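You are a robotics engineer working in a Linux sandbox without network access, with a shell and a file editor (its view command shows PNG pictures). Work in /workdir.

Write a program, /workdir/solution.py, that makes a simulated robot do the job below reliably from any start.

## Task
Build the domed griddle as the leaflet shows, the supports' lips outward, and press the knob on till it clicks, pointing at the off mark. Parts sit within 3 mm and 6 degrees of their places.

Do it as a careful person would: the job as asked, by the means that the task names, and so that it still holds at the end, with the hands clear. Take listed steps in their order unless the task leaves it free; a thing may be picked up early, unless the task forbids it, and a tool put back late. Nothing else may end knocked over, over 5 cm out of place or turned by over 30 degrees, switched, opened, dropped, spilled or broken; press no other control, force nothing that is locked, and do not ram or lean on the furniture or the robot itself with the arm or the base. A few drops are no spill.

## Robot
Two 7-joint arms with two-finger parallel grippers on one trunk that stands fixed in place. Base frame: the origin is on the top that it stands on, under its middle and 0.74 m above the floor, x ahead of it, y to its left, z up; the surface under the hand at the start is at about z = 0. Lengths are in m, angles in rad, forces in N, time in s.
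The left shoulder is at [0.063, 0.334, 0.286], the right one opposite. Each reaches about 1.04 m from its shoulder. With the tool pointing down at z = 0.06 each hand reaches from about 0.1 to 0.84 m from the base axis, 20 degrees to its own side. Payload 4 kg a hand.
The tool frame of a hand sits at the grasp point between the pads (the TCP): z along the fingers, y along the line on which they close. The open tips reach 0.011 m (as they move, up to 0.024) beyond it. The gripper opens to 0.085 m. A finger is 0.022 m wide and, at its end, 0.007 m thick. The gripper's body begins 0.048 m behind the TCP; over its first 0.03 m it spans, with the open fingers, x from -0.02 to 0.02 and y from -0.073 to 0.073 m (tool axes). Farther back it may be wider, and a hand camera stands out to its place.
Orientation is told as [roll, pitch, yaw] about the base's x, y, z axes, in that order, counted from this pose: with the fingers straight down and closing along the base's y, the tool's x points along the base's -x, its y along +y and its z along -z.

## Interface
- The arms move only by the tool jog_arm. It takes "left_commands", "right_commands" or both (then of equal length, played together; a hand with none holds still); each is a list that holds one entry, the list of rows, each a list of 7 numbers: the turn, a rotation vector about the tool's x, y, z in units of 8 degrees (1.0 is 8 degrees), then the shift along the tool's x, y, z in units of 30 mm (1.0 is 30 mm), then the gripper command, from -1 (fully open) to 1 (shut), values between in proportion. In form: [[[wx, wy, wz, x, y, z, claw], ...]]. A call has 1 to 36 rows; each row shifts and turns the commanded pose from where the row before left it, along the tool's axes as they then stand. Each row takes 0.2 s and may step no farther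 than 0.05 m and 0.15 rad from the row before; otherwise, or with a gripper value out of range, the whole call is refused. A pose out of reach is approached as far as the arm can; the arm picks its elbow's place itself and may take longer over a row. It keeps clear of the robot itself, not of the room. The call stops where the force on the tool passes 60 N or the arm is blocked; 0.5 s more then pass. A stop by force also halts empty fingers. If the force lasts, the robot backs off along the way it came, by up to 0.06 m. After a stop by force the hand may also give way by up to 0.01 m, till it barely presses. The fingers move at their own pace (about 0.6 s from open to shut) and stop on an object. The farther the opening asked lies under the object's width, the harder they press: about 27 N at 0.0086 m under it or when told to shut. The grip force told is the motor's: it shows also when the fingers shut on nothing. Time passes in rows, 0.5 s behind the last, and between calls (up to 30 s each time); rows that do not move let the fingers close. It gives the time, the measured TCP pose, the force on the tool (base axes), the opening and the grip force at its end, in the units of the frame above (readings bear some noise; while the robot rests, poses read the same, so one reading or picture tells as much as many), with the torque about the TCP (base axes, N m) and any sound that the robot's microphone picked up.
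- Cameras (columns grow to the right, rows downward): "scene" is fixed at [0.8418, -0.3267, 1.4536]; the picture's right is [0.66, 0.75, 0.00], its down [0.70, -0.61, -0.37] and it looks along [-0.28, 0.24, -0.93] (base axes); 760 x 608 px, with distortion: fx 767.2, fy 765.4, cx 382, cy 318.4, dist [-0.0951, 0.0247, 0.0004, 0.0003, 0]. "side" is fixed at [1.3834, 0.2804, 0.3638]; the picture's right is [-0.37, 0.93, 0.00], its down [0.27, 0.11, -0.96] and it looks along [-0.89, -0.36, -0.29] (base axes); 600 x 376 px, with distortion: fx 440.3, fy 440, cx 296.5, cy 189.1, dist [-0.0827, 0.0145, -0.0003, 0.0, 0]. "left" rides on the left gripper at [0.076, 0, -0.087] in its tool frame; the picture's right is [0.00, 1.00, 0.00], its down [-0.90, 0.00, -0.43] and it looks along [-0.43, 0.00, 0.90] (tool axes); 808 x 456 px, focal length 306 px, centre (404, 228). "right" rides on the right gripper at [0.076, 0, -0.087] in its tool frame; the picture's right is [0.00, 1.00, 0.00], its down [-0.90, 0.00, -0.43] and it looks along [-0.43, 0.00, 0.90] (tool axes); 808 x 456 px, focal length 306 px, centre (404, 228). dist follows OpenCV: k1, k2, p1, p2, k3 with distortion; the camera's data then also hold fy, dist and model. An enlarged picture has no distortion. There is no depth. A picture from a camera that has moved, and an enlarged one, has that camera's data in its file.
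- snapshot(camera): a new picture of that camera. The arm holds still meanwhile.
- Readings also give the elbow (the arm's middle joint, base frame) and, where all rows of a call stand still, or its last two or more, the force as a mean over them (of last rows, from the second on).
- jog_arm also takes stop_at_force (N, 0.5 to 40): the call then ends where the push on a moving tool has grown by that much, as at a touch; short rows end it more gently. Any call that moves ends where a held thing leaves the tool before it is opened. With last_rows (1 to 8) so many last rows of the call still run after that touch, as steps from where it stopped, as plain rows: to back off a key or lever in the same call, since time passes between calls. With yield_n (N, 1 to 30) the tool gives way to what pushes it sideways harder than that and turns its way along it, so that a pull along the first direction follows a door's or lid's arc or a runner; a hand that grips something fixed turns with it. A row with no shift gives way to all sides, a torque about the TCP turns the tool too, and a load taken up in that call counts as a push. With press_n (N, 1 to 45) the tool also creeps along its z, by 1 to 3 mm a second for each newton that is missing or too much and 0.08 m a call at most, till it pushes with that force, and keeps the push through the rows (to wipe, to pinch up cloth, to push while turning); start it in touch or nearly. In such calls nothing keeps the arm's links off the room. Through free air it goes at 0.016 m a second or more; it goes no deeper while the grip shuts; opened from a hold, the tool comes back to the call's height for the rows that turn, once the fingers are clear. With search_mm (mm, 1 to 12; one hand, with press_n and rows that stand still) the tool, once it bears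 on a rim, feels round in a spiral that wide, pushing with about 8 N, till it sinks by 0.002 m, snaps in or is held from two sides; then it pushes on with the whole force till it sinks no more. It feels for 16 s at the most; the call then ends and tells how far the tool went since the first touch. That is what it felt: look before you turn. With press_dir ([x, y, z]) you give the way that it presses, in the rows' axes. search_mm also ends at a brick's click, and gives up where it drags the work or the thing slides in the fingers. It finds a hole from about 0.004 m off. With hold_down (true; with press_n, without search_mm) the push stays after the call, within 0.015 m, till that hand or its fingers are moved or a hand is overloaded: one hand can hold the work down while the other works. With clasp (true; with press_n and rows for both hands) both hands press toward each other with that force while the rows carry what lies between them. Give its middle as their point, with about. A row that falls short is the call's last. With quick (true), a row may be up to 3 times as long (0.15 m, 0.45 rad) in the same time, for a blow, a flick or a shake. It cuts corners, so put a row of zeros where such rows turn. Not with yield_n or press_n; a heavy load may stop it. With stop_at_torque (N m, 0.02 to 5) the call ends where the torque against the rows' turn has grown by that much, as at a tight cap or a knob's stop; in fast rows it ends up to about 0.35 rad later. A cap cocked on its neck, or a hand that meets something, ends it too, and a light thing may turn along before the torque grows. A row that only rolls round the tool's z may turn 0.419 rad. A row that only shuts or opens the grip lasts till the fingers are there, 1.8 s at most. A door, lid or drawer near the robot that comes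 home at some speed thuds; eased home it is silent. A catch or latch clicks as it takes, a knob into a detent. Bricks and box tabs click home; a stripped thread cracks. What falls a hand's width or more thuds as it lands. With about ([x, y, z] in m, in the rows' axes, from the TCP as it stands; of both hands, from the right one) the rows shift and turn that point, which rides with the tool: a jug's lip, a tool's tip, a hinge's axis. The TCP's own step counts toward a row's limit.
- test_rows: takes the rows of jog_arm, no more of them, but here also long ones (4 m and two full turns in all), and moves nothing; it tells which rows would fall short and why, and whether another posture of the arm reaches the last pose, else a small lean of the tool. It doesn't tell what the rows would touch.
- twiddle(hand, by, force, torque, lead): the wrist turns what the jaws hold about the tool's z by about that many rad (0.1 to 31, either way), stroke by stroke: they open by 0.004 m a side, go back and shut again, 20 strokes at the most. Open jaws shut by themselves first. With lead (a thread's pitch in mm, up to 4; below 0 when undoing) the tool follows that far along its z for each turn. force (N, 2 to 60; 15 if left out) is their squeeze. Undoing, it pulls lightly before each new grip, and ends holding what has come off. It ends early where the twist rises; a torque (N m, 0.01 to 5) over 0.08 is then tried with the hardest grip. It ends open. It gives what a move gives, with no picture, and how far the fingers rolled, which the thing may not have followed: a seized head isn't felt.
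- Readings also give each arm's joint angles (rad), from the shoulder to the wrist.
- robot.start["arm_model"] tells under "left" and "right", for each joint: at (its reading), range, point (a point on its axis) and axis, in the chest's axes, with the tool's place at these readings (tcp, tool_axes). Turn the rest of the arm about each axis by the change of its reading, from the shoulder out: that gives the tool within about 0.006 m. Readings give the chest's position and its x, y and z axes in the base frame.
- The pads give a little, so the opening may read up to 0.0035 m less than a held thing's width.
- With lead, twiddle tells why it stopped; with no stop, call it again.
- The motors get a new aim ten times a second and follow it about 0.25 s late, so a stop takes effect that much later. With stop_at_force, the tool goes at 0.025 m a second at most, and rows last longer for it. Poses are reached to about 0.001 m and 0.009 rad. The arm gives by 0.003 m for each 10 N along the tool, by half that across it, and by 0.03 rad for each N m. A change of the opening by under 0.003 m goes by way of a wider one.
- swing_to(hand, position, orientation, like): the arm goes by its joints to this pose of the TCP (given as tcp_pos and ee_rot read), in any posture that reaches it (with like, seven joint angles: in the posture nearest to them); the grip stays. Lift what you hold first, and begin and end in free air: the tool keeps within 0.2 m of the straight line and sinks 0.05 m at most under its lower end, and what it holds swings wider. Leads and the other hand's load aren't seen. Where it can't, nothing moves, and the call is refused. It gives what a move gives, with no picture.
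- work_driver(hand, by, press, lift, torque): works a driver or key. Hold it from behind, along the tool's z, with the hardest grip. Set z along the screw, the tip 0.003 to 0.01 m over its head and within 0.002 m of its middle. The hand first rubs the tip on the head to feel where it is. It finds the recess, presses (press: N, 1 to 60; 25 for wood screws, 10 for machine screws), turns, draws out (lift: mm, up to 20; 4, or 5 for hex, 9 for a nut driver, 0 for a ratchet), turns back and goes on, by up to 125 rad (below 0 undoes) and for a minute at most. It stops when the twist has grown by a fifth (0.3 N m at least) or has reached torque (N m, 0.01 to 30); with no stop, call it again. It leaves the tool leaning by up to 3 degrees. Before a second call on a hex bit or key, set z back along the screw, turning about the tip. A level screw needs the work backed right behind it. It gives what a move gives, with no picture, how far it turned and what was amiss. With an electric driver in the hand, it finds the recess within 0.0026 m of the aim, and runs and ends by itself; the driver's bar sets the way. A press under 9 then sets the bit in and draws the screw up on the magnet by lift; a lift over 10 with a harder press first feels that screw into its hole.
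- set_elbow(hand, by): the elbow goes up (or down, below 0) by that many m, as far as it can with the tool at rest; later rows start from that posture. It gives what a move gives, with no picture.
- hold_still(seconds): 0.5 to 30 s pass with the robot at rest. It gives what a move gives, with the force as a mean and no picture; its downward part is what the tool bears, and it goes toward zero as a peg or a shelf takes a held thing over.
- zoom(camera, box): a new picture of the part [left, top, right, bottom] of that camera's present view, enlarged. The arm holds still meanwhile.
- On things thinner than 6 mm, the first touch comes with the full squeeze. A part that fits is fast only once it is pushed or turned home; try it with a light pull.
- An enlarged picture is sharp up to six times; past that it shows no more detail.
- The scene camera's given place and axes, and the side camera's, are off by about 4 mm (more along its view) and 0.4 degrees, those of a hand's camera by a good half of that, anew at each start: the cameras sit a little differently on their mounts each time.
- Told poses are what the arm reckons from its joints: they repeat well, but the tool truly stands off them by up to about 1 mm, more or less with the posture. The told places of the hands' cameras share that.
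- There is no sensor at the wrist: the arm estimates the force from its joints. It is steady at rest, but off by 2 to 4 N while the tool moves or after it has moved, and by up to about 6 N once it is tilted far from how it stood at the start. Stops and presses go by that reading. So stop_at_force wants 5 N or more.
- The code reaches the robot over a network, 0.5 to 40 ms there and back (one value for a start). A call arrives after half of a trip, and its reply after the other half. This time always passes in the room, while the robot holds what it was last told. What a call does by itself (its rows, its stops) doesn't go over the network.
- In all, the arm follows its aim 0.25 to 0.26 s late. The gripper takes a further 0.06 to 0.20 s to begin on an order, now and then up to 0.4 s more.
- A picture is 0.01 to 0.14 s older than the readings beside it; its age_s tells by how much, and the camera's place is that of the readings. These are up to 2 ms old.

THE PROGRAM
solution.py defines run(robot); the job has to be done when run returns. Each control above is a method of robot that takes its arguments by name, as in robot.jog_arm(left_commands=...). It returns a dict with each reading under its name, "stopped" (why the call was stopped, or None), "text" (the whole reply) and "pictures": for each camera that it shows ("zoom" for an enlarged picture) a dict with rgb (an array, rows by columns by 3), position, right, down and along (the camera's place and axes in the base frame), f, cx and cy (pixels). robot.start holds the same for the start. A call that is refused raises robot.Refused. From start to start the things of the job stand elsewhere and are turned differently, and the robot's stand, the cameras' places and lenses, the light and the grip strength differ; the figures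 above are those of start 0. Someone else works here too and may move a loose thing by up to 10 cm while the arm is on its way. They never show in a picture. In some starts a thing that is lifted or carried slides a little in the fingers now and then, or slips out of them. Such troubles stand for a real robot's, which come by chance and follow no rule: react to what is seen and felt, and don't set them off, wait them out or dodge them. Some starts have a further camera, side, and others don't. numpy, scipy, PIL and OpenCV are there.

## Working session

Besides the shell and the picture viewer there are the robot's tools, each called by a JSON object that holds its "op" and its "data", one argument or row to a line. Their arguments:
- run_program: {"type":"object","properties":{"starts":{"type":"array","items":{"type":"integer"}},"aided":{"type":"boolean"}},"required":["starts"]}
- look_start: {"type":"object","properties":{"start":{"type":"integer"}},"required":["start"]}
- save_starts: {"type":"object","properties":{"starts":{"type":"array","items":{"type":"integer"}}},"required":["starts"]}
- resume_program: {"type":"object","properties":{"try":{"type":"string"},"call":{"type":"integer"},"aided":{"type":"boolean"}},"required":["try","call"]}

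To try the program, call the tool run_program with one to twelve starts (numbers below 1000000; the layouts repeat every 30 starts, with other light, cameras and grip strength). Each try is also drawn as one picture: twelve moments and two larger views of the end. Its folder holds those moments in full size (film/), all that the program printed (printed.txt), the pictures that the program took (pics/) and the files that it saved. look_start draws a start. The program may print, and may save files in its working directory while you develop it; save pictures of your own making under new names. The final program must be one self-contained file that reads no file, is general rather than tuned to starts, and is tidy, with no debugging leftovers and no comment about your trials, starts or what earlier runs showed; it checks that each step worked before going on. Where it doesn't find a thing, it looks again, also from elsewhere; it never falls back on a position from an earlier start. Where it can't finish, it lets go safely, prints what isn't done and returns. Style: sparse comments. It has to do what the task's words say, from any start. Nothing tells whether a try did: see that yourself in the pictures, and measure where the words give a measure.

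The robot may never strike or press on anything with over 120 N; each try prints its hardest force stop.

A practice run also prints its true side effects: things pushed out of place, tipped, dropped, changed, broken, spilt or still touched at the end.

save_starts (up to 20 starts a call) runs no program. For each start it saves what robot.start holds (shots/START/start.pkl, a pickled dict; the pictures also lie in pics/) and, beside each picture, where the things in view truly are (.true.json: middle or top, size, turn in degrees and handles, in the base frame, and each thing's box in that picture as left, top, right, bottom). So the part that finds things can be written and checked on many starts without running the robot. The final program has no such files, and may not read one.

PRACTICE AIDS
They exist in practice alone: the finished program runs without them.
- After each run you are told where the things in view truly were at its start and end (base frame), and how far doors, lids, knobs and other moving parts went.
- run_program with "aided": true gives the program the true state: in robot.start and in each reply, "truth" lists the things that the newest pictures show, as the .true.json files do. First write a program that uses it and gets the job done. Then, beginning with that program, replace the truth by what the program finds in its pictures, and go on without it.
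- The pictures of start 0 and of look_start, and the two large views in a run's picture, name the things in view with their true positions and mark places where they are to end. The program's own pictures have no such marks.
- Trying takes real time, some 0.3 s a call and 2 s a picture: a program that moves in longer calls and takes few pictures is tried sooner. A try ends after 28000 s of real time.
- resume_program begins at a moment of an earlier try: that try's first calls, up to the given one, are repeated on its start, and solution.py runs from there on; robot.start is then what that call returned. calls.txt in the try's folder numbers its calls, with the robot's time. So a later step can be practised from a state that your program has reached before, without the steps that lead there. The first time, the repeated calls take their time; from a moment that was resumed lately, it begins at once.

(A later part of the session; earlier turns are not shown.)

```bash
cd /workdir && cat src/a_head.py src/b_shapes.py src/f_arm.py src/g_room.py
```

```text
"""Builds the domed griddle: burner body, flame ring, cap, three supports, knob, dome."""
import copy
import itertools
from types import SimpleNamespace

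import cv2
import numpy as np
from scipy.spatial import ConvexHull
from scipy.spatial.transform import Rotation

PI = np.pi
X, Y, Z = np.eye(3)
HANDS = ("left", "right")
TOOL_DOWN = np.diag([-1.0, 1.0, -1.0])
CAMERA_AT = np.array([0.076, 0.0, -0.087])
CAMERA_AXES = np.array([[0, 1, 0], [-0.9026, 0, -0.4305], [-0.4305, 0, 0.9026]]).T


class Trouble(Exception):
    """A step went wrong; the caller may try it again."""


class Refusal(Trouble):
    """The robot turned a call down; nothing moved."""


class Slip(Trouble):
    """A thing left the fingers."""

    def __init__(self, message, place):
        super().__init__(message)
        self.place = place


class Plan(SimpleNamespace):
    """What a planner chose."""

    def dearer(self, cost, **more):
        return Plan(**{**vars(self), **more, "cost": self.cost + cost})


# ---------------------------------------------------------------- frames


def turn(vector):
    return Rotation.from_rotvec(np.array(vector, float)).as_matrix()


def turn_vector(matrix):
    return Rotation.from_matrix(matrix).as_rotvec()


def frame(at=(0, 0, 0), axes=None, yaw=0.0):
    T = np.eye(4)
    T[:3, :3] = turn(Z * yaw) if axes is None else axes
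    T[:3, 3] = at
    return T


def inv(T):
    return frame(-T[:3, :3].T @ T[:3, 3], T[:3, :3].T)


def apply(T, points):
    return np.asarray(points) @ T[:3, :3].T + T[:3, 3]


def apply_each(poses, points):
    return points @ poses[:, :3, :3].transpose(0, 2, 1) + poses[:, None, :3, 3]


def shifted(T, by):
    T = T.copy()
    T[..., :3, 3] += by
    return T


def raised(T, by):
    return shifted(T, Z * by)


def yaw_of(T):
    return float(np.arctan2(T[1, 0], T[0, 0]))


def wrap(angle, period=2 * PI):
    return (angle + period / 2) % period - period / 2


def unit(v):
    return v / np.maximum(np.linalg.norm(v, axis=-1, keepdims=True), 1e-12)


def apart(A, B):
    """Distance and angle between two poses."""
    return np.linalg.norm(A[:3, 3] - B[:3, 3]), np.linalg.norm(turn_vector(A[:3, :3].T @ B[:3, :3]))


def between(A, B, share):
    R = A[:3, :3] @ turn(share * turn_vector(A[:3, :3].T @ B[:3, :3]))
    return frame(A[:3, 3] + share * (B[:3, 3] - A[:3, 3]), R)


def line(A, B, stride=0.04, twist=0.13):
    """Poses from A (left out) to B, one for each row."""
    distance, angle = apart(A, B)
    count = int(max(distance / stride, angle / twist)) + 1
    return [between(A, B, (k + 1) / count) for k in range(count)]


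def circle(radius, z, count=32):
    a = np.arange(count) * 2 * PI / count
    return np.c_[radius * np.cos(a), radius * np.sin(a), np.full(count, float(z))]


def corners(xs, ys, zs):
    return np.array(list(itertools.product(xs, ys, zs)), float)


BALL = unit(np.delete(corners((-1, 0, 1), (-1, 0, 1), (-1, 0, 1)), 13, 0))


# ---------------------------------------------------------------- shapes


class Shape:
    """Convex solids, with marks (painted or sunk outlines on level faces), sampled along their edges."""

    def __init__(self, solids, marks=(), spacing=0.001):
        self.solids = [np.asarray(s, float) for s in solids]
        self.planes, lines = [], []
        for solid in self.solids:
            hull = ConvexHull(solid)
            self.planes.append(np.unique(hull.equations.round(5), axis=0))
            normal = hull.equations[:, :3]
            for i, (face, beside) in enumerate(zip(hull.simplices, hull.neighbors)):
                for k, j in enumerate(beside):
                    if j > i and normal[i] @ normal[j] < 0.9999:
                        lines.append((*solid[np.delete(face, k)], normal[i], normal[j]))
        for outline, facing in marks:
            lines += [(a, b, facing, -facing) for a, b in zip(outline, np.roll(outline, -1, 0))]
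        rows = []
        for a, b, one, other in lines:
            count = max(1, round(np.linalg.norm(b - a) / spacing))
            rows += [(a + (b - a) * (k + 0.5) / count, unit(b - a), one, other) for k in range(count)]
        self.points, self.tangents, self.one, self.other = np.array(rows).transpose(1, 0, 2)
        bend = (self.one * self.other).sum(1)
        self.mark, self.sharp = bend < -0.999, bend < 0.9
        self.vertices = np.vstack(self.solids)
        self.middle = (self.vertices.min(0) + self.vertices.max(0)) / 2
        self.half = self.vertices.max(0) - self.middle
        self.bounds = [np.vstack([p, np.c_[BALL, -(s @ BALL.T).max(0)]]) for p, s in zip(self.planes, self.solids)]
        self.radius = np.linalg.norm(self.vertices - self.middle, axis=1).max()

    def distance(self, points):
        return np.min([(points @ p[:, :3].T + p[:, 3]).max(-1) for p in self.bounds], 0)

    def hides(self, eye, points, slack=0.0002):
        hidden = np.zeros(len(points), bool)
        for p in self.planes:
            start = p[:, :3] @ eye + p[:, 3] + slack
            rate = (points - eye) @ p[:, :3].T
            t = -start / np.where(np.abs(rate) < 1e-12, 1e-12, rate)
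            hidden |= np.where(rate < 0, t, 0).max(1).clip(0) < np.where(rate >= 0, t, 1).min(1).clip(max=1)
        return hidden

    def edges(self, eye):
        """Indices of the edge samples that show from eye."""
        to_eye = unit(eye - self.points)
        a, b = (to_eye * self.one).sum(1) > 0, (to_eye * self.other).sum(1) > 0
        shown = np.flatnonzero(np.where(self.mark, a, (a != b) | (a & self.sharp)))
        return shown[~self.hides(eye, self.points[shown])]


def disc(radius, low, high, bevel=0.0, count=36):
    rings = [(radius - bevel, low), (radius, low + bevel), (radius, high - bevel), (radius - bevel, high)]
    return np.vstack([circle(r, z, count) for r, z in (rings if bevel else rings[1:3])])


def rectangle(xs, ys, z):
    return corners(xs, ys, [z])[[0, 1, 3, 2]]


# ---------------------------------------------------------------- arms


def spin(axis, angles):
    """Rotations about y (axis 1) or z (axis 2) for an array of angles."""
    R = np.zeros((*np.shape(angles), 3, 3))
    a, b = (2, 0) if axis == 1 else (0, 1)
    R[..., axis, axis] = 1
    R[..., a, a] = R[..., b, b] = np.cos(angles)
    R[..., b, a] = np.sin(angles)
    R[..., a, b] = -R[..., b, a]
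    return R


class Arm:
    """Kinematics of one arm; joint angles come as rows of seven."""

    AXES = (2, 1, 2, 1, 2, 1, 2)
    FLANGE = np.diag([-1.0, -1.0, 1.0])

    def __init__(self, model, chest):
        T, points, signs = frame(chest), [], []
        for point, axis, at in zip(np.array(model["point"]), np.array(model["axis"]), model["at"]):
            points.append(apply(T, point))
            signs.append(np.sign((T[:3, :3] @ axis).sum()))
            R = turn(-at * unit(axis))
            T = T @ frame(point - R @ point, R)
        points = np.array(points + [apply(T, model["tcp"])])
        self.sign, self.foot, self.steps = np.array(signs), points[0], np.diff(points, axis=0)
        self.low, self.high = np.array(model["range"]).T
        self.shoulder = np.r_[points[0, :2], points[1, 2]]
        self.upper, self.fore, self.hand = np.diff(points[[1, 3, 5, 7], 2])
        self.shunned = []

    def chain(self, q):
        """The joints' places and axes, and the tool's pose."""
        angles = np.atleast_2d(q) * self.sign
        R, p, places, axes = np.eye(3), np.tile(self.foot, (len(angles), 1)), [], []
        for i, axis in enumerate(self.AXES):
            R = R @ spin(axis, angles[:, i])
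            places.append(p)
            axes.append(R[:, :, axis] * self.sign[i])
            p = p + R @ self.steps[i]
        T = np.tile(np.eye(4), (len(angles), 1, 1))
        T[:, :3, :3], T[:, :3, 3] = R @ self.FLANGE, p
        return np.stack(places, 1), np.stack(axes, 1), T

    def tool(self, q):
        return self.chain(q)[2][0]

    def slack(self, q):
        return np.minimum(q - self.low, self.high - q).min(-1)

    def solve(self, q, T, rounds=5):
        """The postures nearest to q that bring the tool to the poses T, and whether they do."""
        for left in range(rounds, -1, -1):
            places, axes, now = self.chain(q)
            twist = Rotation.from_matrix(T[:, :3, :3] @ now[:, :3, :3].transpose(0, 2, 1)).as_rotvec()
            miss = np.c_[T[:, :3, 3] - now[:, :3, 3], 0.3 * twist]
            if left:
                J = np.concatenate([np.cross(axes, now[:, None, :3, 3] - places), 0.3 * axes], 2)
                gain = np.linalg.solve(J.transpose(0, 2, 1) @ J + 1e-4 * np.eye(6), miss[..., None])
                q = q + (J @ gain)[..., 0].clip(-0.4, 0.4)
        return q, (np.linalg.norm(miss, axis=1) < 0.0005) & (self.slack(q) > 0.05)

    def postures(self, T, swivels=(0, 0.35, -0.35, 0.75, -0.75, 1.15, -1.15)):
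        """Elbow-up postures for the poses T; returns them with the index of the pose that each reaches."""
        index, swivel, flip = np.array(list(itertools.product(range(len(T)), swivels, (0, 1)))).T
        index = index.astype(int)
        reach = T[index, :3, 3] - self.hand * T[index, :3, 2] - self.shoulder
        span, ahead = np.linalg.norm(reach, axis=1), unit(reach)
        bend = np.arccos(((span**2 - self.upper**2 - self.fore**2) / (2 * self.upper * self.fore)).clip(-1, 1))
        lift = np.arctan2(self.fore * np.sin(bend), self.upper + self.fore * np.cos(bend))[:, None]
        up = unit(Z - ahead[:, 2:] * ahead)
        out = np.cos(swivel)[:, None] * up + np.sin(swivel)[:, None] * np.cross(ahead, up)
        upper = np.cos(lift) * ahead + np.sin(lift) * out
        back = (upper[:, :2] * ahead[:, :2]).sum(1) < 0
        a1 = np.arctan2(upper[:, 1], upper[:, 0]) + PI * back
        a2 = np.arccos(upper[:, 2]) * np.where(back, -1, 1)
        R = spin(2, a1) @ spin(1, a2)
        fore = ((reach - self.upper * upper)[:, None] @ R)[:, 0]
        a3 = np.arctan2(fore[:, 1], fore[:, 0])
        M = (R @ spin(2, a3) @ spin(1, bend)).transpose(0, 2, 1) @ T[index, :3, :3] @ self.FLANGE
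        a5 = np.arctan2(M[:, 1, 2], M[:, 0, 2]) + PI * flip
        a6 = np.arccos(M[:, 2, 2].clip(-1, 1)) * (1 - 2 * flip)
        a7 = np.arctan2(M[:, 2, 1], -M[:, 2, 0]) + PI * flip
        q = wrap(np.c_[a1, a2, a3, bend, a5, a6, a7]) * self.sign
        keep = (self.slack(q) > 0) & (np.abs(q[:, 4]) < 2.0)
        if not keep.any():
            return q[keep], index[keep]
        q, reached = self.solve(q[keep], T[index[keep]], 4)
        return q[reached], index[keep][reached]

    def strain(self, q):
        """How awkward a posture is: twisted links, joints near their ends, a stretched elbow, or like a failed one."""
        cramped = (0.35 - np.minimum(q - self.low, self.high - q)).clip(0).sum(-1)
        failed = sum(np.exp(-((q - p) ** 2).sum(-1)) for p in self.shunned)
        twisted, stretched = 0.25 * q[..., 2] ** 2 + 0.15 * q[..., 4] ** 2, (0.6 - q[..., 3]).clip(0)
        return twisted + 3 * cramped + 2 * stretched + 1.5 * failed

    def balls(self, places):
        """Centres and radii of balls that cover the links from the shoulder to the wrist."""
        runs = ((1, 3, 7, 0.058), (3, 5, 6, 0.055), (5, 6, 3, 0.048))
        centres = [places[:, a] + (places[:, b] - places[:, a]) * k / n for a, b, n, _ in runs for k in range(n)]
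        return np.stack(centres, 1), np.array([r for _, _, n, r in runs for _ in range(n)])


# ---------------------------------------------------------------- the room, and ways through it

FLOOR, CEILING = 0.07, 0.25
LEVERS = np.array([0.8, 0.8, 0.5, 0.6, 0.3, 0.3, 0.1])
BERTHS = {"base": 0.0012, "leaflet": 0.005, "trunk": 0.005, "column": 0.006, "rack": 0.0025}


class Thing:
    def __init__(self, kind, pose):
        self.kind, self.pose, self.shape = kind, pose, SHAPES[kind]
        self.seat, self.trail = None, []
        self.rough, self.studied = kind in PAINT, False

    @property
    def middle(self):
        return apply(self.pose, self.shape.middle)

    @property
    def top(self):
        return apply(self.pose, self.shape.vertices)[:, 2].max()

    @property
    def berth(self):
        return BERTHS.get(self.kind, 0.003 if self.seat is None else 0.0015)

    def distance(self, points):
        return self.shape.distance(apply(inv(self.pose), points))


def spacing(one, other):
    """The least distance between two sets of balls, for each row of them."""
    (a, ra), (b, rb) = [(centres[..., radii > 0.003, :], radii[radii > 0.003]) for centres, radii in (one, other)]
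    squares = (a**2).sum(-1)[..., None] + (b**2).sum(-1)[..., None, :] - 2 * a @ np.swapaxes(b, -1, -2)
    return (np.sqrt(squares.clip(0)) - ra[:, None] - rb).min((-1, -2))


def other(hand):
    return HANDS[hand == "left"]


class Room:
    """What is known of the surroundings. Leeway is distance over berth: under 1 is too close."""

    def __init__(self, rig):
        self.rig, self.arms, self.table, self.walls = rig, rig.arms, None, []
        self.columns = {hand: Thing("column", frame(arm.shoulder * [1, 1, 0])) for hand, arm in self.arms.items()}
        self.things = [Thing("trunk", frame()), *self.columns.values()]
        self.random = np.random.default_rng(0)

    def all(self, kind):
        return [thing for thing in self.things if thing.kind == kind]

    def loose(self, *kinds):
        return [thing for thing in self.things if thing.kind in kinds and thing.seat is None]

    def free_seats(self, kind):
        return [seat for seat in SEATS[kind] if not any(thing.seat is seat for thing in self.things)]

    def one(self, kind):
        return next(iter(self.all(kind)), None)

    def set_walls(self):
        """A wall backs the table behind the leaflet; others may stand a little off its ends."""
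        leaflet = self.one("leaflet")
        back = np.sign(apply(inv(self.table), leaflet.middle)[1] if leaflet else -inv(self.table)[1, 3])
        for way, distance in ((back * Y, TABLE_HALF[1] + 0.015), (X, TABLE_HALF[0] + 0.15), (-X, TABLE_HALF[0] + 0.15)):
            way = self.table[:3, :3] @ way
            self.walls.append((way, way @ self.table[:3, 3] + distance))

    def inland(self, points):
        """How far inside the table's edge the points are."""
        return (TABLE_HALF - np.abs(apply(inv(self.table), points)[..., :2])).min(-1)

    def leeway(self, centres, radii, skip=()):
        radii = np.broadcast_to(radii, centres.shape[:-1])
        ratio = ((centres[..., 2] - radii) / 0.0012).clip(max=6)
        for way, distance in self.walls:
            ratio = np.minimum(ratio, (distance - centres @ way - radii) / 0.015)
        for thing in self.things:
            if thing not in skip:
                local, shape = apply(inv(thing.pose), centres), thing.shape
                near = (np.abs(local - shape.middle) - shape.half).max(-1) < radii + 6 * thing.berth
                ratio[near] = np.minimum(ratio[near], (shape.distance(local[near]) - radii[near]) / thing.berth)
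        return ratio.min(-1)

    def hand_leeway(self, tools, gap, skip=(), margin=0.0):
        centres, radii = hand_balls(gap)
        return self.leeway(apply_each(tools, centres), radii + margin, skip)

    def link_leeway(self, hand, q, margin=0.0):
        """The leeway of the arm's links, and of the whole arm from the other one when that stands upright."""
        centres, radii = self.balls(hand, q)
        upright = self.arms[other(hand)].shoulder + np.outer([0, 0.06, 0.12, 0.18], Z), np.full(4, 0.058)
        return np.min([self.leeway(centres[:, 2:9], radii[2:9] + margin, [self.columns[hand]]),
                       self.leeway(centres[:, 9:16], radii[9:16] + margin + 0.005),
                       spacing((centres, radii), upright) / 0.04], 0)

    def balls(self, hand, q=None, gap=None):
        """Balls that cover the arm, its hand and what that holds."""
        arm = self.arms[hand]
        places, _, tools = arm.chain(self.rig.joints(hand) if q is None else q)
        (links, link_radii), (centres, radii) = arm.balls(places), hand_balls(gap or self.rig.gap(hand))
        load = self.rig.held[hand]
        if load:
            tips = load.thing.shape.vertices[(load.thing.shape.vertices @ BALL.T).argmax(0)]
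            centres, radii = np.vstack([centres, apply(load.grip, tips)]), np.r_[radii, np.full(len(tips), 0.0035)]
        return np.concatenate([links, apply_each(tools, centres)], 1), np.r_[link_radii, radii]

    def arms_apart(self, hand, q):
        """The distance from this arm in the postures q to the other one as it stands."""
        return spacing(self.balls(hand, q), self.balls(other(hand)))

    def travel_leeway(self, hand, q):
        """The leeway with the wider margins for swinging; a load is to stay low and over the table."""
        centres, radii = self.balls(hand, q)
        ratios = [self.leeway(centres[:, 2:9], radii[2:9] + 0.01, [self.columns[hand]]),
                  self.leeway(centres[:, 9:], radii[9:] + 0.012),
                  1 + ((centres[..., 2] - radii).min(1) - FLOOR) / 0.01,
                  spacing((centres, radii), self.balls(other(hand))) / 0.035]
        if self.rig.held[hand]:
            load, edge = centres[:, -1], min(0.08, self.inland(self.balls(hand)[0][0, -1]))
            ratios += [1 + (self.inland(load) - edge) / 0.08, 1 + (CEILING - load[:, 2]) / 0.05]
        return np.min(ratios, 0)

    def route(self, hand, goal):
        """Postures, joined by straight lines of the joints, that lead to goal; None if there is no way."""
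        arm, start = self.arms[hand], self.rig.joints(hand)
        ends = self.travel_leeway(hand, np.array([start, goal])).clip(max=1) - 0.15

        def free(a, b):
            steps = np.linspace(a, b, int(np.abs(b - a) @ LEVERS / 0.02) + 3)
            for q in (steps[::6], steps):
                need = np.minimum(*(end + 8 * np.abs(q - p) @ LEVERS for end, p in zip(ends, (start, goal))))
                if (self.travel_leeway(hand, q) < need.clip(max=0.85)).any():
                    return False
            return True

        def length(a, b):
            return np.abs(a - b).max(-1) + np.abs(a - b) @ LEVERS

        def extended(tree, q):
            paths = tree[:1] + sorted(tree[1:], key=lambda path: length(path[-1], q))[:1]
            return next((path + [q] for path in paths if free(path[-1], q)), None)

        if ends[1] < 0.35:
            return None
        if free(start, goal):
            return [goal]
        trees = [[start]], [[goal]]
        for wide in (0.15, 0.3, 0.45, 0.6, 0.8, 1.0):
            via = start + self.random.uniform(0, 1, (400, 1)) * (goal - start) + self.random.normal(0, wide, (400, 7))
            for end in (start, goal):
                hops = np.vstack([np.outer((0.05, 0.1, 0.2, 0.3), Z), self.random.normal(0.1 * Z, 0.08, (12, 3))])
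                lifted = shifted(np.tile(arm.tool(end), (len(hops), 1, 1)), hops)
                via = np.vstack([via, arm.solve(np.tile(end, (len(hops), 1)), lifted, 8)[0]])
            via = via[(arm.slack(via) > 0.1) & (via[:, 3] > 0.3) & (np.abs(via[:, 5]) > 0.15)]
            via = via[self.travel_leeway(hand, via) > 1]
            for q in via[np.argsort(length(start, via) + length(via, goal))[:40]]:
                there, back = (extended(tree, q) for tree in trees)
                if there and back:
                    return there[1:] + back[-2::-1]
                for tree, path in zip(trees, (there, back)):
                    tree += [path] if path else []
        return None

    def parking(self, hand, way, stay):
        """A posture that keeps this arm away from the other one's postures, most of all from those in stay."""
        arm, now = self.arms[hand], self.rig.joints(hand)
        grid = itertools.product(np.linspace(-1.6, 1.6, 13), (-0.7, -0.35, 0, 0.35), [0], (0.6, 1.0, 1.4, 1.8), [0],
                                 (1.0, 1.5, 1.85), [np.clip(now[6] * arm.sign[6], -2.6, 2.6)])
        q = np.array(list(grid)) * arm.sign
        centres, radii = self.balls(hand, q)
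        leeway = np.minimum(self.link_leeway(hand, q), self.leeway(centres[:, 16:], radii[16:] + 0.03))
        gaps = [spacing((centres, radii), self.balls(other(hand), p)) for p in (*way, *stay)]
        passing, staying = np.split(np.clip(gaps, -0.03, 0.15), [len(way)])
        cost = (arm.strain(q) + 0.3 * np.abs(q - now).max(1) + 2 / leeway.clip(0.1) + centres[..., 2].max(1)
                - 10 * passing.mean(0) - 15 * staying.min(0))
        return q[np.argmin(cost + 100 * (leeway < 1.2))]

    def lookouts(self, hand, point, distance):
        """Postures from which the hand's camera sees the point, with their costs."""
        arm = self.arms[hand]
        aim = CAMERA_AT + distance * CAMERA_AXES @ unit(np.array([0, -0.1, 1]))
        tilts = np.repeat([0, 0.3, -0.3, 0.6, -0.6, 0.9], 18)
        tools = np.array([frame(point, yaw=k * PI / 9) @ frame(axes=TOOL_DOWN @ turn(Y * tilt)) @ frame(-aim)
                          for k, tilt in enumerate(tilts)])
        around = point + circle(0.025, 0.005, 4)
        tall = [thing for thing in self.things if thing.kind in ("trunk", "column", "leaflet")]
        hidden = np.array([sum(t.shape.hides(apply(inv(t.pose), eye), apply(inv(t.pose), around)).sum() for t in tall)
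                           for eye in apply_each(tools, CAMERA_AT[None])[:, 0]])
        q, index = arm.postures(tools)
        centres, radii = self.balls(hand, q)
        leeway = np.minimum(self.link_leeway(hand, q, 0.01), self.leeway(centres[:, 16:], radii[16:] + 0.012))
        keep = (leeway > 1) & ((centres[..., 2] - radii).min(1) > FLOOR)
        cost = (arm.strain(q) + 2 / leeway.clip(0.1) + 2 * tilts[index] ** 2 + hidden[index]
                + 0.15 * np.abs(q - self.rig.joints(hand)).max(1))
        order = np.argsort(cost[keep])
        return q[keep][order], cost[keep][order]
```

```bash
cd /workdir && cat src/j_rig.py src/k_worker.py src/l_finder.py
```

```text
# ---------------------------------------------------------------- the robot


class Rig:
    """The robot's controls and cameras, spoken to in poses."""

    def __init__(self, robot):
        self.robot, self.state = robot, robot.start
        self.arms = {hand: Arm(self.state["arm_model"][hand], self.state["chest position"]) for hand in HANDS}
        self.lenses = {hand: View(self.state["pictures"][hand]) for hand in HANDS}
        self.claws, self.held = dict.fromkeys(HANDS, -1.0), dict.fromkeys(HANDS)
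        self.aims = {hand: self.tool(hand) for hand in HANDS}
        self.fixes, self.tints, self.heard = {}, {}, ""

    def tool(self, hand):
        axes = Rotation.from_euler("xyz", self.state[hand + "_ee_rot"]).as_matrix() @ TOOL_DOWN
        return frame(self.state[hand + "_tcp_pos"], axes)

    def joints(self, hand):
        return np.array(self.state[hand + "_joint angles"], float)

    def gap(self, hand):
        return float(np.clip(self.state[hand + "_finger_gap"], 0, 0.085))

    def loads(self):
        return {hand: load for hand, load in self.held.items() if load}

    def call(self, control, **arguments):
        """Works a control; returns why it stopped, if it did."""
        try:
            self.state = getattr(self.robot, control)(**arguments)
        except self.robot.Refused as refusal:
            raise Refusal(f"{control} was refused: {refusal}") from None
        self.heard += str(self.state.get("heard", ""))
        for hand, load in self.loads().items():
            if self.gap(hand) < 0.0025:
                self.held[hand], self.aims = None, {hand: self.tool(hand) for hand in HANDS}
                raise Slip(f"the {load.thing.kind} slipped out of the fingers", self.tool(hand)[:3, 3])
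        return self.state["stopped"]

    def commands(self, paths):
        commands = {}
        for hand, poses in paths.items():
            steps = [inv(A) @ B for A, B in zip([self.aims[hand], *poses], poses)]
            rows = [np.r_[np.degrees(turn_vector(S[:3, :3])) / 8, S[:3, 3] / 0.03, self.claws[hand]] for S in steps]
            commands[hand + "_commands"] = [np.array(rows).tolist()]
        return commands

    def reaches(self, paths):
        return "fall short" not in self.robot.test_rows(**self.commands(paths))["text"]

    def jog(self, paths, **options):
        """Takes each hand through its poses, one a row; returns why it stopped, if it did."""
        for first in range(0, len(next(iter(paths.values()))), 36):
            chunks = {hand: poses[first:first + 36] for hand, poses in paths.items()}
            stopped = self.call("jog_arm", **self.commands(chunks), **options)
            for hand, poses in chunks.items():
                distance, angle = apart(poses[-1], self.tool(hand))
                astray = stopped or "press_n" in options or distance > 0.004 or angle > 0.03
                self.aims[hand] = self.tool(hand) if astray else poses[-1]
            if stopped:
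                return stopped
        return None

    def move_together(self, ways, stride=0.04, rest=0, **options):
        """Takes each hand along straight lines through its poses, all in step."""
        paths = {hand: [self.aims[hand]] for hand in ways}
        for goals in zip(*ways.values()):
            count = max(len(line(path[-1], goal, stride)) for path, goal in zip(paths.values(), goals))
            for path, goal in zip(paths.values(), goals):
                path += [between(path[-1], goal, (k + 1) / count) for k in range(count)]
        return self.jog({hand: path[1:] + path[-1:] * rest for hand, path in paths.items()}, **options)

    def move(self, hand, *poses, **options):
        return self.move_together({hand: poses}, **options)

    def press(self, hand, force, **options):
        self.jog({hand: [self.aims[hand]] * 6}, press_n=force, press_dir=(-self.tool(hand)[2, :3]).tolist(), **options)

    def settle(self, hand, T):
        """Brings the tool onto T, and corrects the aim where the arm stays off it."""
        for _ in range(3):
            if self.move(hand, T, stride=0.01, rest=2):
                raise Trouble("the hand met something")
            distance, angle = apart(self.tool(hand), T)
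            if distance < 0.0006 and angle < 0.012:
                return
            self.aims[hand] = between(T, self.tool(hand), 0.7)

    def fingers(self, gaps):
        """Opens each hand to its gap; 0 shuts it."""
        self.claws.update({hand: float(np.clip(1 - gap / 0.0425, -1, 1)) for hand, gap in gaps.items()})
        if self.move_together({hand: () for hand in gaps}, rest=1):
            self.move_together({hand: () for hand in gaps}, rest=1)

    def swing(self, hand, goal):
        """Goes to a posture along the straight line of the joints, in legs short enough to stay on it."""
        arm, start = self.arms[hand], self.joints(hand)
        way = arm.chain(np.linspace(start, goal, 12))[2][:, :3, 3]
        bulge = np.linalg.norm(way - np.linspace(way[0], way[-1], 12), axis=1).max()
        if bulge > 0.14 or way[:, 2].min() < min(way[0, 2], way[-1, 2]) - 0.03:
            self.swing(hand, (start + goal) / 2)
            self.swing(hand, goal)
        elif np.abs(goal - start).max() > 0.01:
            T = arm.tool(goal)
            stopped = self.call("swing_to", hand=hand, position=T[:3, 3].tolist(), like=goal.tolist(),
                                orientation=Rotation.from_matrix(T[:3, :3] @ TOOL_DOWN).as_euler("xyz").tolist())
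            self.aims[hand] = self.tool(hand)
            if stopped:
                arm.shunned.append(goal)
                raise Trouble(stopped)

    def view(self, camera, picture, wide=True):
        """The picture as a view, with the arms blanked out and the colours sorted."""
        view = View(picture, self.fixes.get(camera), self.tool(camera) if camera in HANDS else None)
        solids = []
        for hand, arm in self.arms.items():
            centres, radii = arm.balls(arm.chain(self.joints(hand))[0])
            solids += [c + 1.15 * r * BALL for c, r in zip(centres[0], radii)]
            if hand == camera:
                solids += [apply(view.tool, s) for s in hand_outline(self.gap(hand))]
            else:
                centres, radii = hand_balls(self.gap(hand))
                solids += [c + (r + 0.012) * BALL for c, r in zip(apply(self.tool(hand), centres), radii)]
        view.draw(view.clear, solids, 0)
        tint = table_tint(view) if wide else None
        if tint is not None:
            self.tints[camera] = tint
        if camera in self.tints:
            sort_colours(view, self.tints[camera])
        else:
            view.colours = dict.fromkeys(COLOURS, np.zeros(view.clear.shape, "f4"))
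        return view

    def snapshot(self, camera):
        return self.view(camera, self.robot.snapshot(camera=camera)["pictures"][camera])

    def zoom(self, hand, points, margin):
        """An enlarged view that takes in the points with that margin (m) round them."""
        lens = self.lenses[hand]
        lens.pose = self.tool(hand) @ frame(CAMERA_AT, CAMERA_AXES) @ self.fixes.get(hand, np.eye(4))
        pixels = lens.project(np.vstack([points + margin * way for way in BALL]))
        low, high = pixels.min(0), pixels.max(0)
        size = lens.size * np.clip(((high - low) / lens.size).max(), 1 / 6, 1)
        corner = np.clip((low + high - size) / 2, 0, lens.size - size)
        box = [int(v) for v in (*corner, *(corner + size))]
        return self.view(hand, self.robot.zoom(camera=hand, box=box)["pictures"]["zoom"], wide=False)


# ---------------------------------------------------------------- getting about


class Mover:
    """Moves the arms about the room."""

    def __init__(self, robot):
        self.rig = Rig(robot)
        self.room = Room(self.rig)

    def travel(self, hand, goal):
        """Takes the arm to a posture; False if there is no way."""
        rig, arm = self.rig, self.rig.arms[hand]
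        for _ in range(4):
            route = self.room.route(hand, goal)
            if route is None:
                break
            try:
                for q in route:
                    rig.swing(hand, q)
                    if q is not goal and np.abs(np.subtract(*arm.chain([q, rig.joints(hand)])[0])).max() > 0.02:
                        break
                else:
                    return True
            except Refusal:
                break
        arm.shunned.append(goal)
        return False

    def park(self, hand, way, stay):
        """Takes the arm out of the other one's postures: those on its way, and most of all those of its stay."""
        for _ in range(3):
            goal = self.room.parking(hand, way, stay)
            if np.abs(goal - self.rig.joints(hand)).max() < 0.2 or self.travel(hand, goal):
                return True
        return False

    def reach(self, hand, goal, *later):
        """Like travel, with the other arm making way, also for the postures that are to follow."""
        room, idle, stay = self.room, other(hand), np.array([goal, *later])
        way = np.linspace(self.rig.joints(hand), goal, 6)
        if room.arms_apart(hand, way[1:]).min() < 0.06 or room.arms_apart(hand, stay).min() < 0.1:
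            if not self.park(idle, way, stay) and not self.rig.held[hand]:
                self.park(hand, *[self.rig.joints(idle)[None]] * 2)
                self.park(idle, np.linspace(self.rig.joints(hand), goal, 6), stay)
        return self.travel(hand, goal)

    def go(self, hand, goal, *later):
        if not self.reach(hand, goal, *later):
            raise Trouble(f"the {hand} arm has no free way")

    def visit(self, point, distance, hands=HANDS, unlike=()):
        """Brings a hand's camera to bear on the point, from another side than the given views; returns that hand."""
        options = []
        for hand in hands:
            q, cost = self.room.lookouts(hand, point, distance)
            axes = self.rig.arms[hand].chain(q)[2][:, :3, 0]
            cost = cost + sum(2 * (axes @ view.tool[:3, 0] - 0.1).clip(0) for view in unlike)
            options += [(c, hand, posture) for c, posture in zip(cost, q)]
        for _, hand, q in sorted(options, key=lambda option: option[0])[:40:10]:
            if self.reach(hand, q):
                return hand
        raise Trouble("a place can't be looked at")


# ---------------------------------------------------------------- keeping track of things

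# How many there are of each kind, and the score from which a sighting counts; big things come first.
WANTED = {"base": (1, 0.4), "dome": (1, 0.25), "leaflet": (1, 0.4), "rack": (1, 0.35), "ring": (1, 0.45),
          "support": (3, 0.3), "cap": (1, 0.42), "body": (1, 0.48), "knob": (1, 0.5)}


def fills(thing, place):
    """Whether a part is in the place, not counting turns that make no difference."""
    T = inv(place) @ thing.pose
    idle = yaw_of(T) - (0 if thing.kind in ROUND else wrap(yaw_of(T), PI if thing.kind == "dome" else 2 * PI))
    distance, angle = apart(frame(yaw=idle), T)
    return distance < 0.0025 and angle < 0.085


def distance_between(one, another):
    return np.linalg.norm(one.middle - another.middle)


class Finder(Mover):
    """Keeps what is known of the room up to date."""

    def __init__(self, robot):
        super().__init__(robot)
        self.refuted, self.unseen, self.focus, self.searches = [], [], None, 0

    def behind(self, views, thing):
        """The views, told what may hide the thing."""
        carried = [(load.thing.shape, self.rig.tool(hand) @ load.grip) for hand, load in self.rig.loads().items()
                   if load.thing is not thing]
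        near = [(t.shape, t.pose) for t in self.room.things if t is not thing and not t.rough
                and distance_between(t, thing) < t.shape.radius + thing.shape.radius + 0.06]
        for view in views:
            view.blockers = carried + near
        return views

    def missing(self, kind):
        return WANTED[kind][0] - len(self.room.all(kind))

    def candidates(self, kind, views, count):
        """The likeliest places on the table for one more thing of that kind."""
        room = self.room
        taken = [t.middle for t in room.things if t.kind in PAINT] + [p for k, p in self.refuted if k == kind]

        def allowed(points, _):
            free = room.inland(points) > 0
            for middle in taken if kind in PAINT else ():
                free &= np.linalg.norm(points - middle * [1, 1, 0], axis=-1) > 0.028
            return free

        views = [copy.copy(view) for view in views]
        covers = [t for t in room.things if t.kind not in (*PAINT, "rack") or t.seat is not None]
        if kind == "dome" and not room.free_seats("knob"):
            covers = room.all("leaflet") + room.all("trunk")
        for view in views:
            view.clear = view.draw(view.clear.copy(), [apply(t.pose, s) for t in covers for s in t.shape.solids], 0)
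        return scan(kind, views, room.table[:2, 3], 0.72, 0.004 if kind in PAINT else 0.006, allowed, count)

    def spot(self, views):
        """Adds the missing things that the views show."""
        for kind, (_, sure) in WANTED.items():
            for score, T in self.candidates(kind, views, self.missing(kind)) if self.missing(kind) else ():
                if score > sure:
                    thing = Thing(kind, T)
                    if kind not in PAINT:
                        thing.pose = fit_pose(thing.shape, T, self.behind(views, thing), LEVEL, ROUGH)[0]
                    self.room.things.append(thing)

    def survey(self):
        rig, room = self.rig, self.room
        views = [rig.view(camera, rig.state["pictures"][camera]) for camera in ("scene", *HANDS)]
        room.table = scan("table", views, (0.35, 0), 0.5, 0.012)[0][1]
        self.spot(views)
        room.set_walls()

    def plan_search(self, focus):
        """Takes every place on the table and on the base as not yet looked at; those near the focus come first."""
        room = self.room
        places = apply(room.table, patch((-0.58, 0.58), (-0.405, 0.405), 0.012, (30, 21)))
        places = places[np.min([t.distance(places) for t in room.things if t.kind not in PAINT], 0) > 0.012]
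        tops = [apply(base.pose, patch((-0.08, 0.08), (-0.1, 0.1), PLATE + 0.045, (4, 5))) for base in room.all("base")]
        self.unseen, self.focus, self.refuted = np.vstack([places, *tops]), focus * [1, 1, 0], []

    def forget(self, thing):
        """Drops a thing that isn't where it was thought to be."""
        self.room.things.remove(thing)
        if thing.studied or not len(self.unseen):
            self.plan_search(thing.middle)
        if not thing.studied:
            self.refuted.append((thing.kind, thing.middle))

    def in_sight(self, view, points):
        view.blockers = [(thing.shape, thing.pose) for thing in self.room.things]
        return view.unblocked(points) & view.holds(view.project(points), 25)

    def comb(self, kind, hand, view, places):
        """Takes a closer look at the likeliest places in a hand's view, on the table and on the base."""
        poses = [T for score, T in self.candidates(kind, [view], 4) if score > 0.1 and view.scale(T[:3, 3]) > 550]
        poses += [frame((x, y, PLATE)) for x, y, z in places if z > PLATE]
        taken = [t.middle for t in self.room.things if t.kind in PAINT] + [p for k, p in self.refuted if k == kind]
        sightings = sorted((self.examine(Thing(kind, T), [view], 0.03) for T in poses), key=lambda seen: -seen.score)
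        things = [Thing(kind, seen.pose) for seen in sightings if seen.edges > 0.2]
        for thing in [t for t in things if all(np.linalg.norm(t.middle - place) > 0.012 for place in taken)][:2]:
            views = [self.rig.zoom(hand, thing.middle, 0.055)]
            if self.examine(thing, views, 0.02) or self.examine(thing, views, 0.02, LEANING):
                if all(np.linalg.norm(thing.middle - place) > 0.012 for place in taken):
                    return self.room.things.append(thing)

    def look_further(self, kind, overview):
        """Looks from close by at the next place, rather at one that is hidden in the overview."""
        places = self.unseen
        point = places[np.argmin(np.linalg.norm(places - self.focus, axis=1) + 0.1 * self.in_sight(overview, places))]
        done = np.linalg.norm(places - point, axis=1) < 0.045
        self.unseen = places[~done]
        if any(len(self.room.lookouts(hand, point, 0.28)[0]) for hand in HANDS):
            hand = self.visit(point, 0.28)
            view = self.rig.snapshot(hand)
            done |= self.in_sight(view, places) & (np.linalg.norm(places - view.eye, axis=1) < 0.42)
            self.unseen = places[~done]
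            if kind in PAINT:
                self.comb(kind, hand, view, places[done])
            self.spot([view])

    def search(self, kind):
        """Looks from place to place till all things of that kind are known; returns the loose ones."""
        if self.missing(kind) and not len(self.unseen) and self.searches < 3:
            self.plan_search(self.room.table[:3, 3])
            self.searches += 1
        while self.missing(kind) and len(self.unseen):
            overview = self.rig.snapshot("scene")
            self.spot([overview])
            if self.missing(kind):
                self.look_further(kind, overview)
        if not self.room.loose(kind):
            raise Trouble(f"the {kind} is nowhere to be seen")
        return self.room.loose(kind)

    def move_base(self, T):
        base = self.room.one("base")
        for thing in self.room.things:
            if thing.seat is not None:
                thing.pose = T @ inv(base.pose) @ thing.pose
        base.pose = T

    def calibrate(self, hand):
        """Finds how the hand's camera sits on its mount, from three views of the base."""
        rig, (base,), views = self.rig, self.search("base"), []
        for offset in circle(0.04, PLATE, 3):
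            self.visit(apply(base.pose, offset), 0.27, [hand], views)
            views += self.behind([rig.snapshot(hand)], base)
        self.move_base(scan("base", views, base.middle, 0.13, 0.004)[0][1])

        def poses(x):
            T = base.pose @ frame((*x[6:8], 0), yaw=x[8])
            return [view.told @ inv(nudge(x[:6])) @ inv(view.told) @ T for view in views]

        spread = [0.003] * 3 + [0.005] * 3 + [0.005, 0.005, 0.05]
        x, share = fit_edges(base.shape, self.behind(views, base), poses, spread, (0.008,) + COARSE)
        if share < 0.35:
            raise Trouble("the base doesn't show clearly")
        rig.fixes[hand] = nudge(x[:6])
        self.move_base(base.pose @ frame((*x[6:8], 0), yaw=x[8]))

    def measure_base(self, views, reaches=COARSE):
        base = self.room.one("base")
        T, share = fit_pose(base.shape, base.pose, self.behind(views, base), LEVEL, reaches)
        if share < 0.35:
            T = scan("base", [views[0], self.rig.snapshot("scene")], base.middle, 0.13, 0.004)[0][1]
            T, share = fit_round(base.shape, T, views, LEVEL, 0.01)
            if share < 0.35:
                raise Trouble("the base doesn't show clearly")
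        self.move_base(T)

    def measure_dome(self, views):
        dome = self.room.one("dome")
        spread = LEVEL if dome.pose[2, 3] < 0.003 else LEANING
        T, share = fit_round(dome.shape, dome.pose, self.behind(views, dome), spread, 0.012)
        if share < 0.5:
            flat = fit_round(dome.shape, scan("dome", views, dome.middle, 0.14, 0.004)[0][1], views, LEVEL, 0.012)
            leaning = fit_round(dome.shape, leaning_dome(views, dome.pose, self.room.random), views, LEANING, 0.008)
            T, share = max((T, share), flat, (leaning[0], leaning[1] - 0.1), key=lambda fit: fit[1])
        if share < 0.35:
            self.forget(dome)
            raise Trouble("the dome isn't where it was")
        dome.pose, dome.studied = T, True

    def examine(self, thing, views, within, spread=RESTING):
        """Finds how a loose part lies, near where it is thought to be."""
        room, kind, (x, y, z) = self.room, thing.kind, thing.middle
        holes = [room.one("base").pose @ seat for seat in room.free_seats(kind)]
        if kind == "support":
            holes += [rack.pose @ T for rack in room.all("rack") for T in RACK_HOLES]
        holes = [T for T in holes if np.linalg.norm(T[:2, 3] - (x, y)) < within + 0.015]
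        solid = [t for t in room.things if t.kind in ("base", "dome", "rack", "leaflet") or t.seat is not None]
        levels = [PLATE * (z > PLATE - 0.004)]
        levels += [t.top for t in solid if t.kind in ("rack", "body", *ROUND) and t.distance([x, y, t.top]) < 0.01][-1:]
        rolls = ROLLS[kind] + (LEANS[kind == "support"] if spread is LEANING else ())
        poses = [T for level in levels for roll in rolls
                 for T in rests(kind, (x, y, level), roll, 15 if kind == "support" or roll[0] % 180 else 360)]
        poses += [T @ frame(yaw=yaw) for T in holes for yaw in (0, PI)]
        twins = [t.middle for t in room.all(kind) if t is not thing and not t.rough]
        bore = min(thing.shape.half[0] + 0.003, 0.022)

        def intrusion(T):
            points = apply(T, thing.shape.points[::5])
            if any(np.linalg.norm(apply(T, thing.shape.middle) - twin) < 0.01 for twin in twins):
                return np.inf
            depths = -np.min([t.distance(points) + 0.008 * (t.kind == "leaflet") for t in solid], 0)
            for hole in holes:
                depths[np.linalg.norm((points - hole[:3, 3])[:, :2], axis=1) < bore] = 0
            return max(depths.max(), -points[:, 2].min(), -room.inland(points.mean(0)))

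        seen = identify(kind, self.behind(views, thing), poses + [thing.pose], within, spread, intrusion)
        if seen:
            thing.pose, thing.rough = seen.pose, False
        return seen

    def look_round(self, thing, view):
        """Brings what stands near the thing up to date."""
        room = self.room
        for fixture in room.loose("rack", "leaflet"):
            views = self.behind([view], fixture)
            if fixture.distance(thing.middle) < 0.15 and len(edge_samples(fixture.shape, fixture.pose, view)[0]) > 90:
                T, share = fit_round(fixture.shape, fixture.pose, views, LEVEL, 0.008)
                fixture.pose = T if share > 0.4 else fixture.pose
        for near in room.loose(*PAINT):
            if near is not thing and distance_between(near, thing) < 0.13:
                seen = self.examine(near, [view], 0.025)
                if not seen and seen.colour < 0.3 and view.unblocked(near.middle + near.shape.radius * BALL).all():
                    room.things.remove(near)
                    self.plan_search(near.middle)
        self.spot([view])

    def study(self, thing, hands=HANDS):
        """Looks at a loose part and its neighbours from close by; from two sides if it may lean on something."""
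        rig = self.rig
        if not any(len(self.room.lookouts(hand, thing.middle, 0.22)[0]) for hand in HANDS):
            self.forget(thing)
            raise Trouble(f"the {thing.kind} is out of reach")
        hand = self.visit(thing.middle, 0.22, hands)
        self.look_round(thing, rig.snapshot(hand))
        views = [rig.zoom(hand, thing.middle, 0.06)]
        seen = self.examine(thing, views, 0.028)
        if not seen or seen.edges < (0.65 if thing.trail else 0.5):
            views.append(rig.zoom(self.visit(thing.middle, 0.22, HANDS, views), thing.middle, 0.06))
            level = self.examine(thing, views, 0.028)
            leaning = self.examine(thing, views, 0.028, LEANING)
            if level and (leaning.edges < level.edges + 0.1 or leaning.score < level.score):
                thing.pose = level.pose
            elif not (level or leaning or seen or self.examine(thing, views[1:], 0.028)):
                self.forget(thing)
                raise Trouble(f"the {thing.kind} isn't where it was")
        thing.studied = True

    def sits(self, thing, hand):
        """Whether the hand's camera shows the part on its seat."""
        place = self.room.one("base").pose @ thing.seat
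        views = self.behind([self.rig.zoom(hand, apply(place, thing.shape.middle), 0.045)], thing)
        seen = identify(thing.kind, views, [place, place @ frame(yaw=PI)], 0.004, SEATED)
        if seen:
            thing.pose = seen.pose
        return bool(seen) and fills(thing, place)

    def check(self, thing):
        """Takes a closer look, from two sides if need be, at a part that may not sit right."""
        views = []
        for _ in range(2):
            hand = self.visit(thing.middle, 0.2, HANDS, views)
            views = [self.rig.snapshot(hand)]
            self.measure_base(views)
            if self.sits(thing, hand):
                return
        thing.seat = None
        raise Trouble(f"the {thing.kind} doesn't sit right")
```

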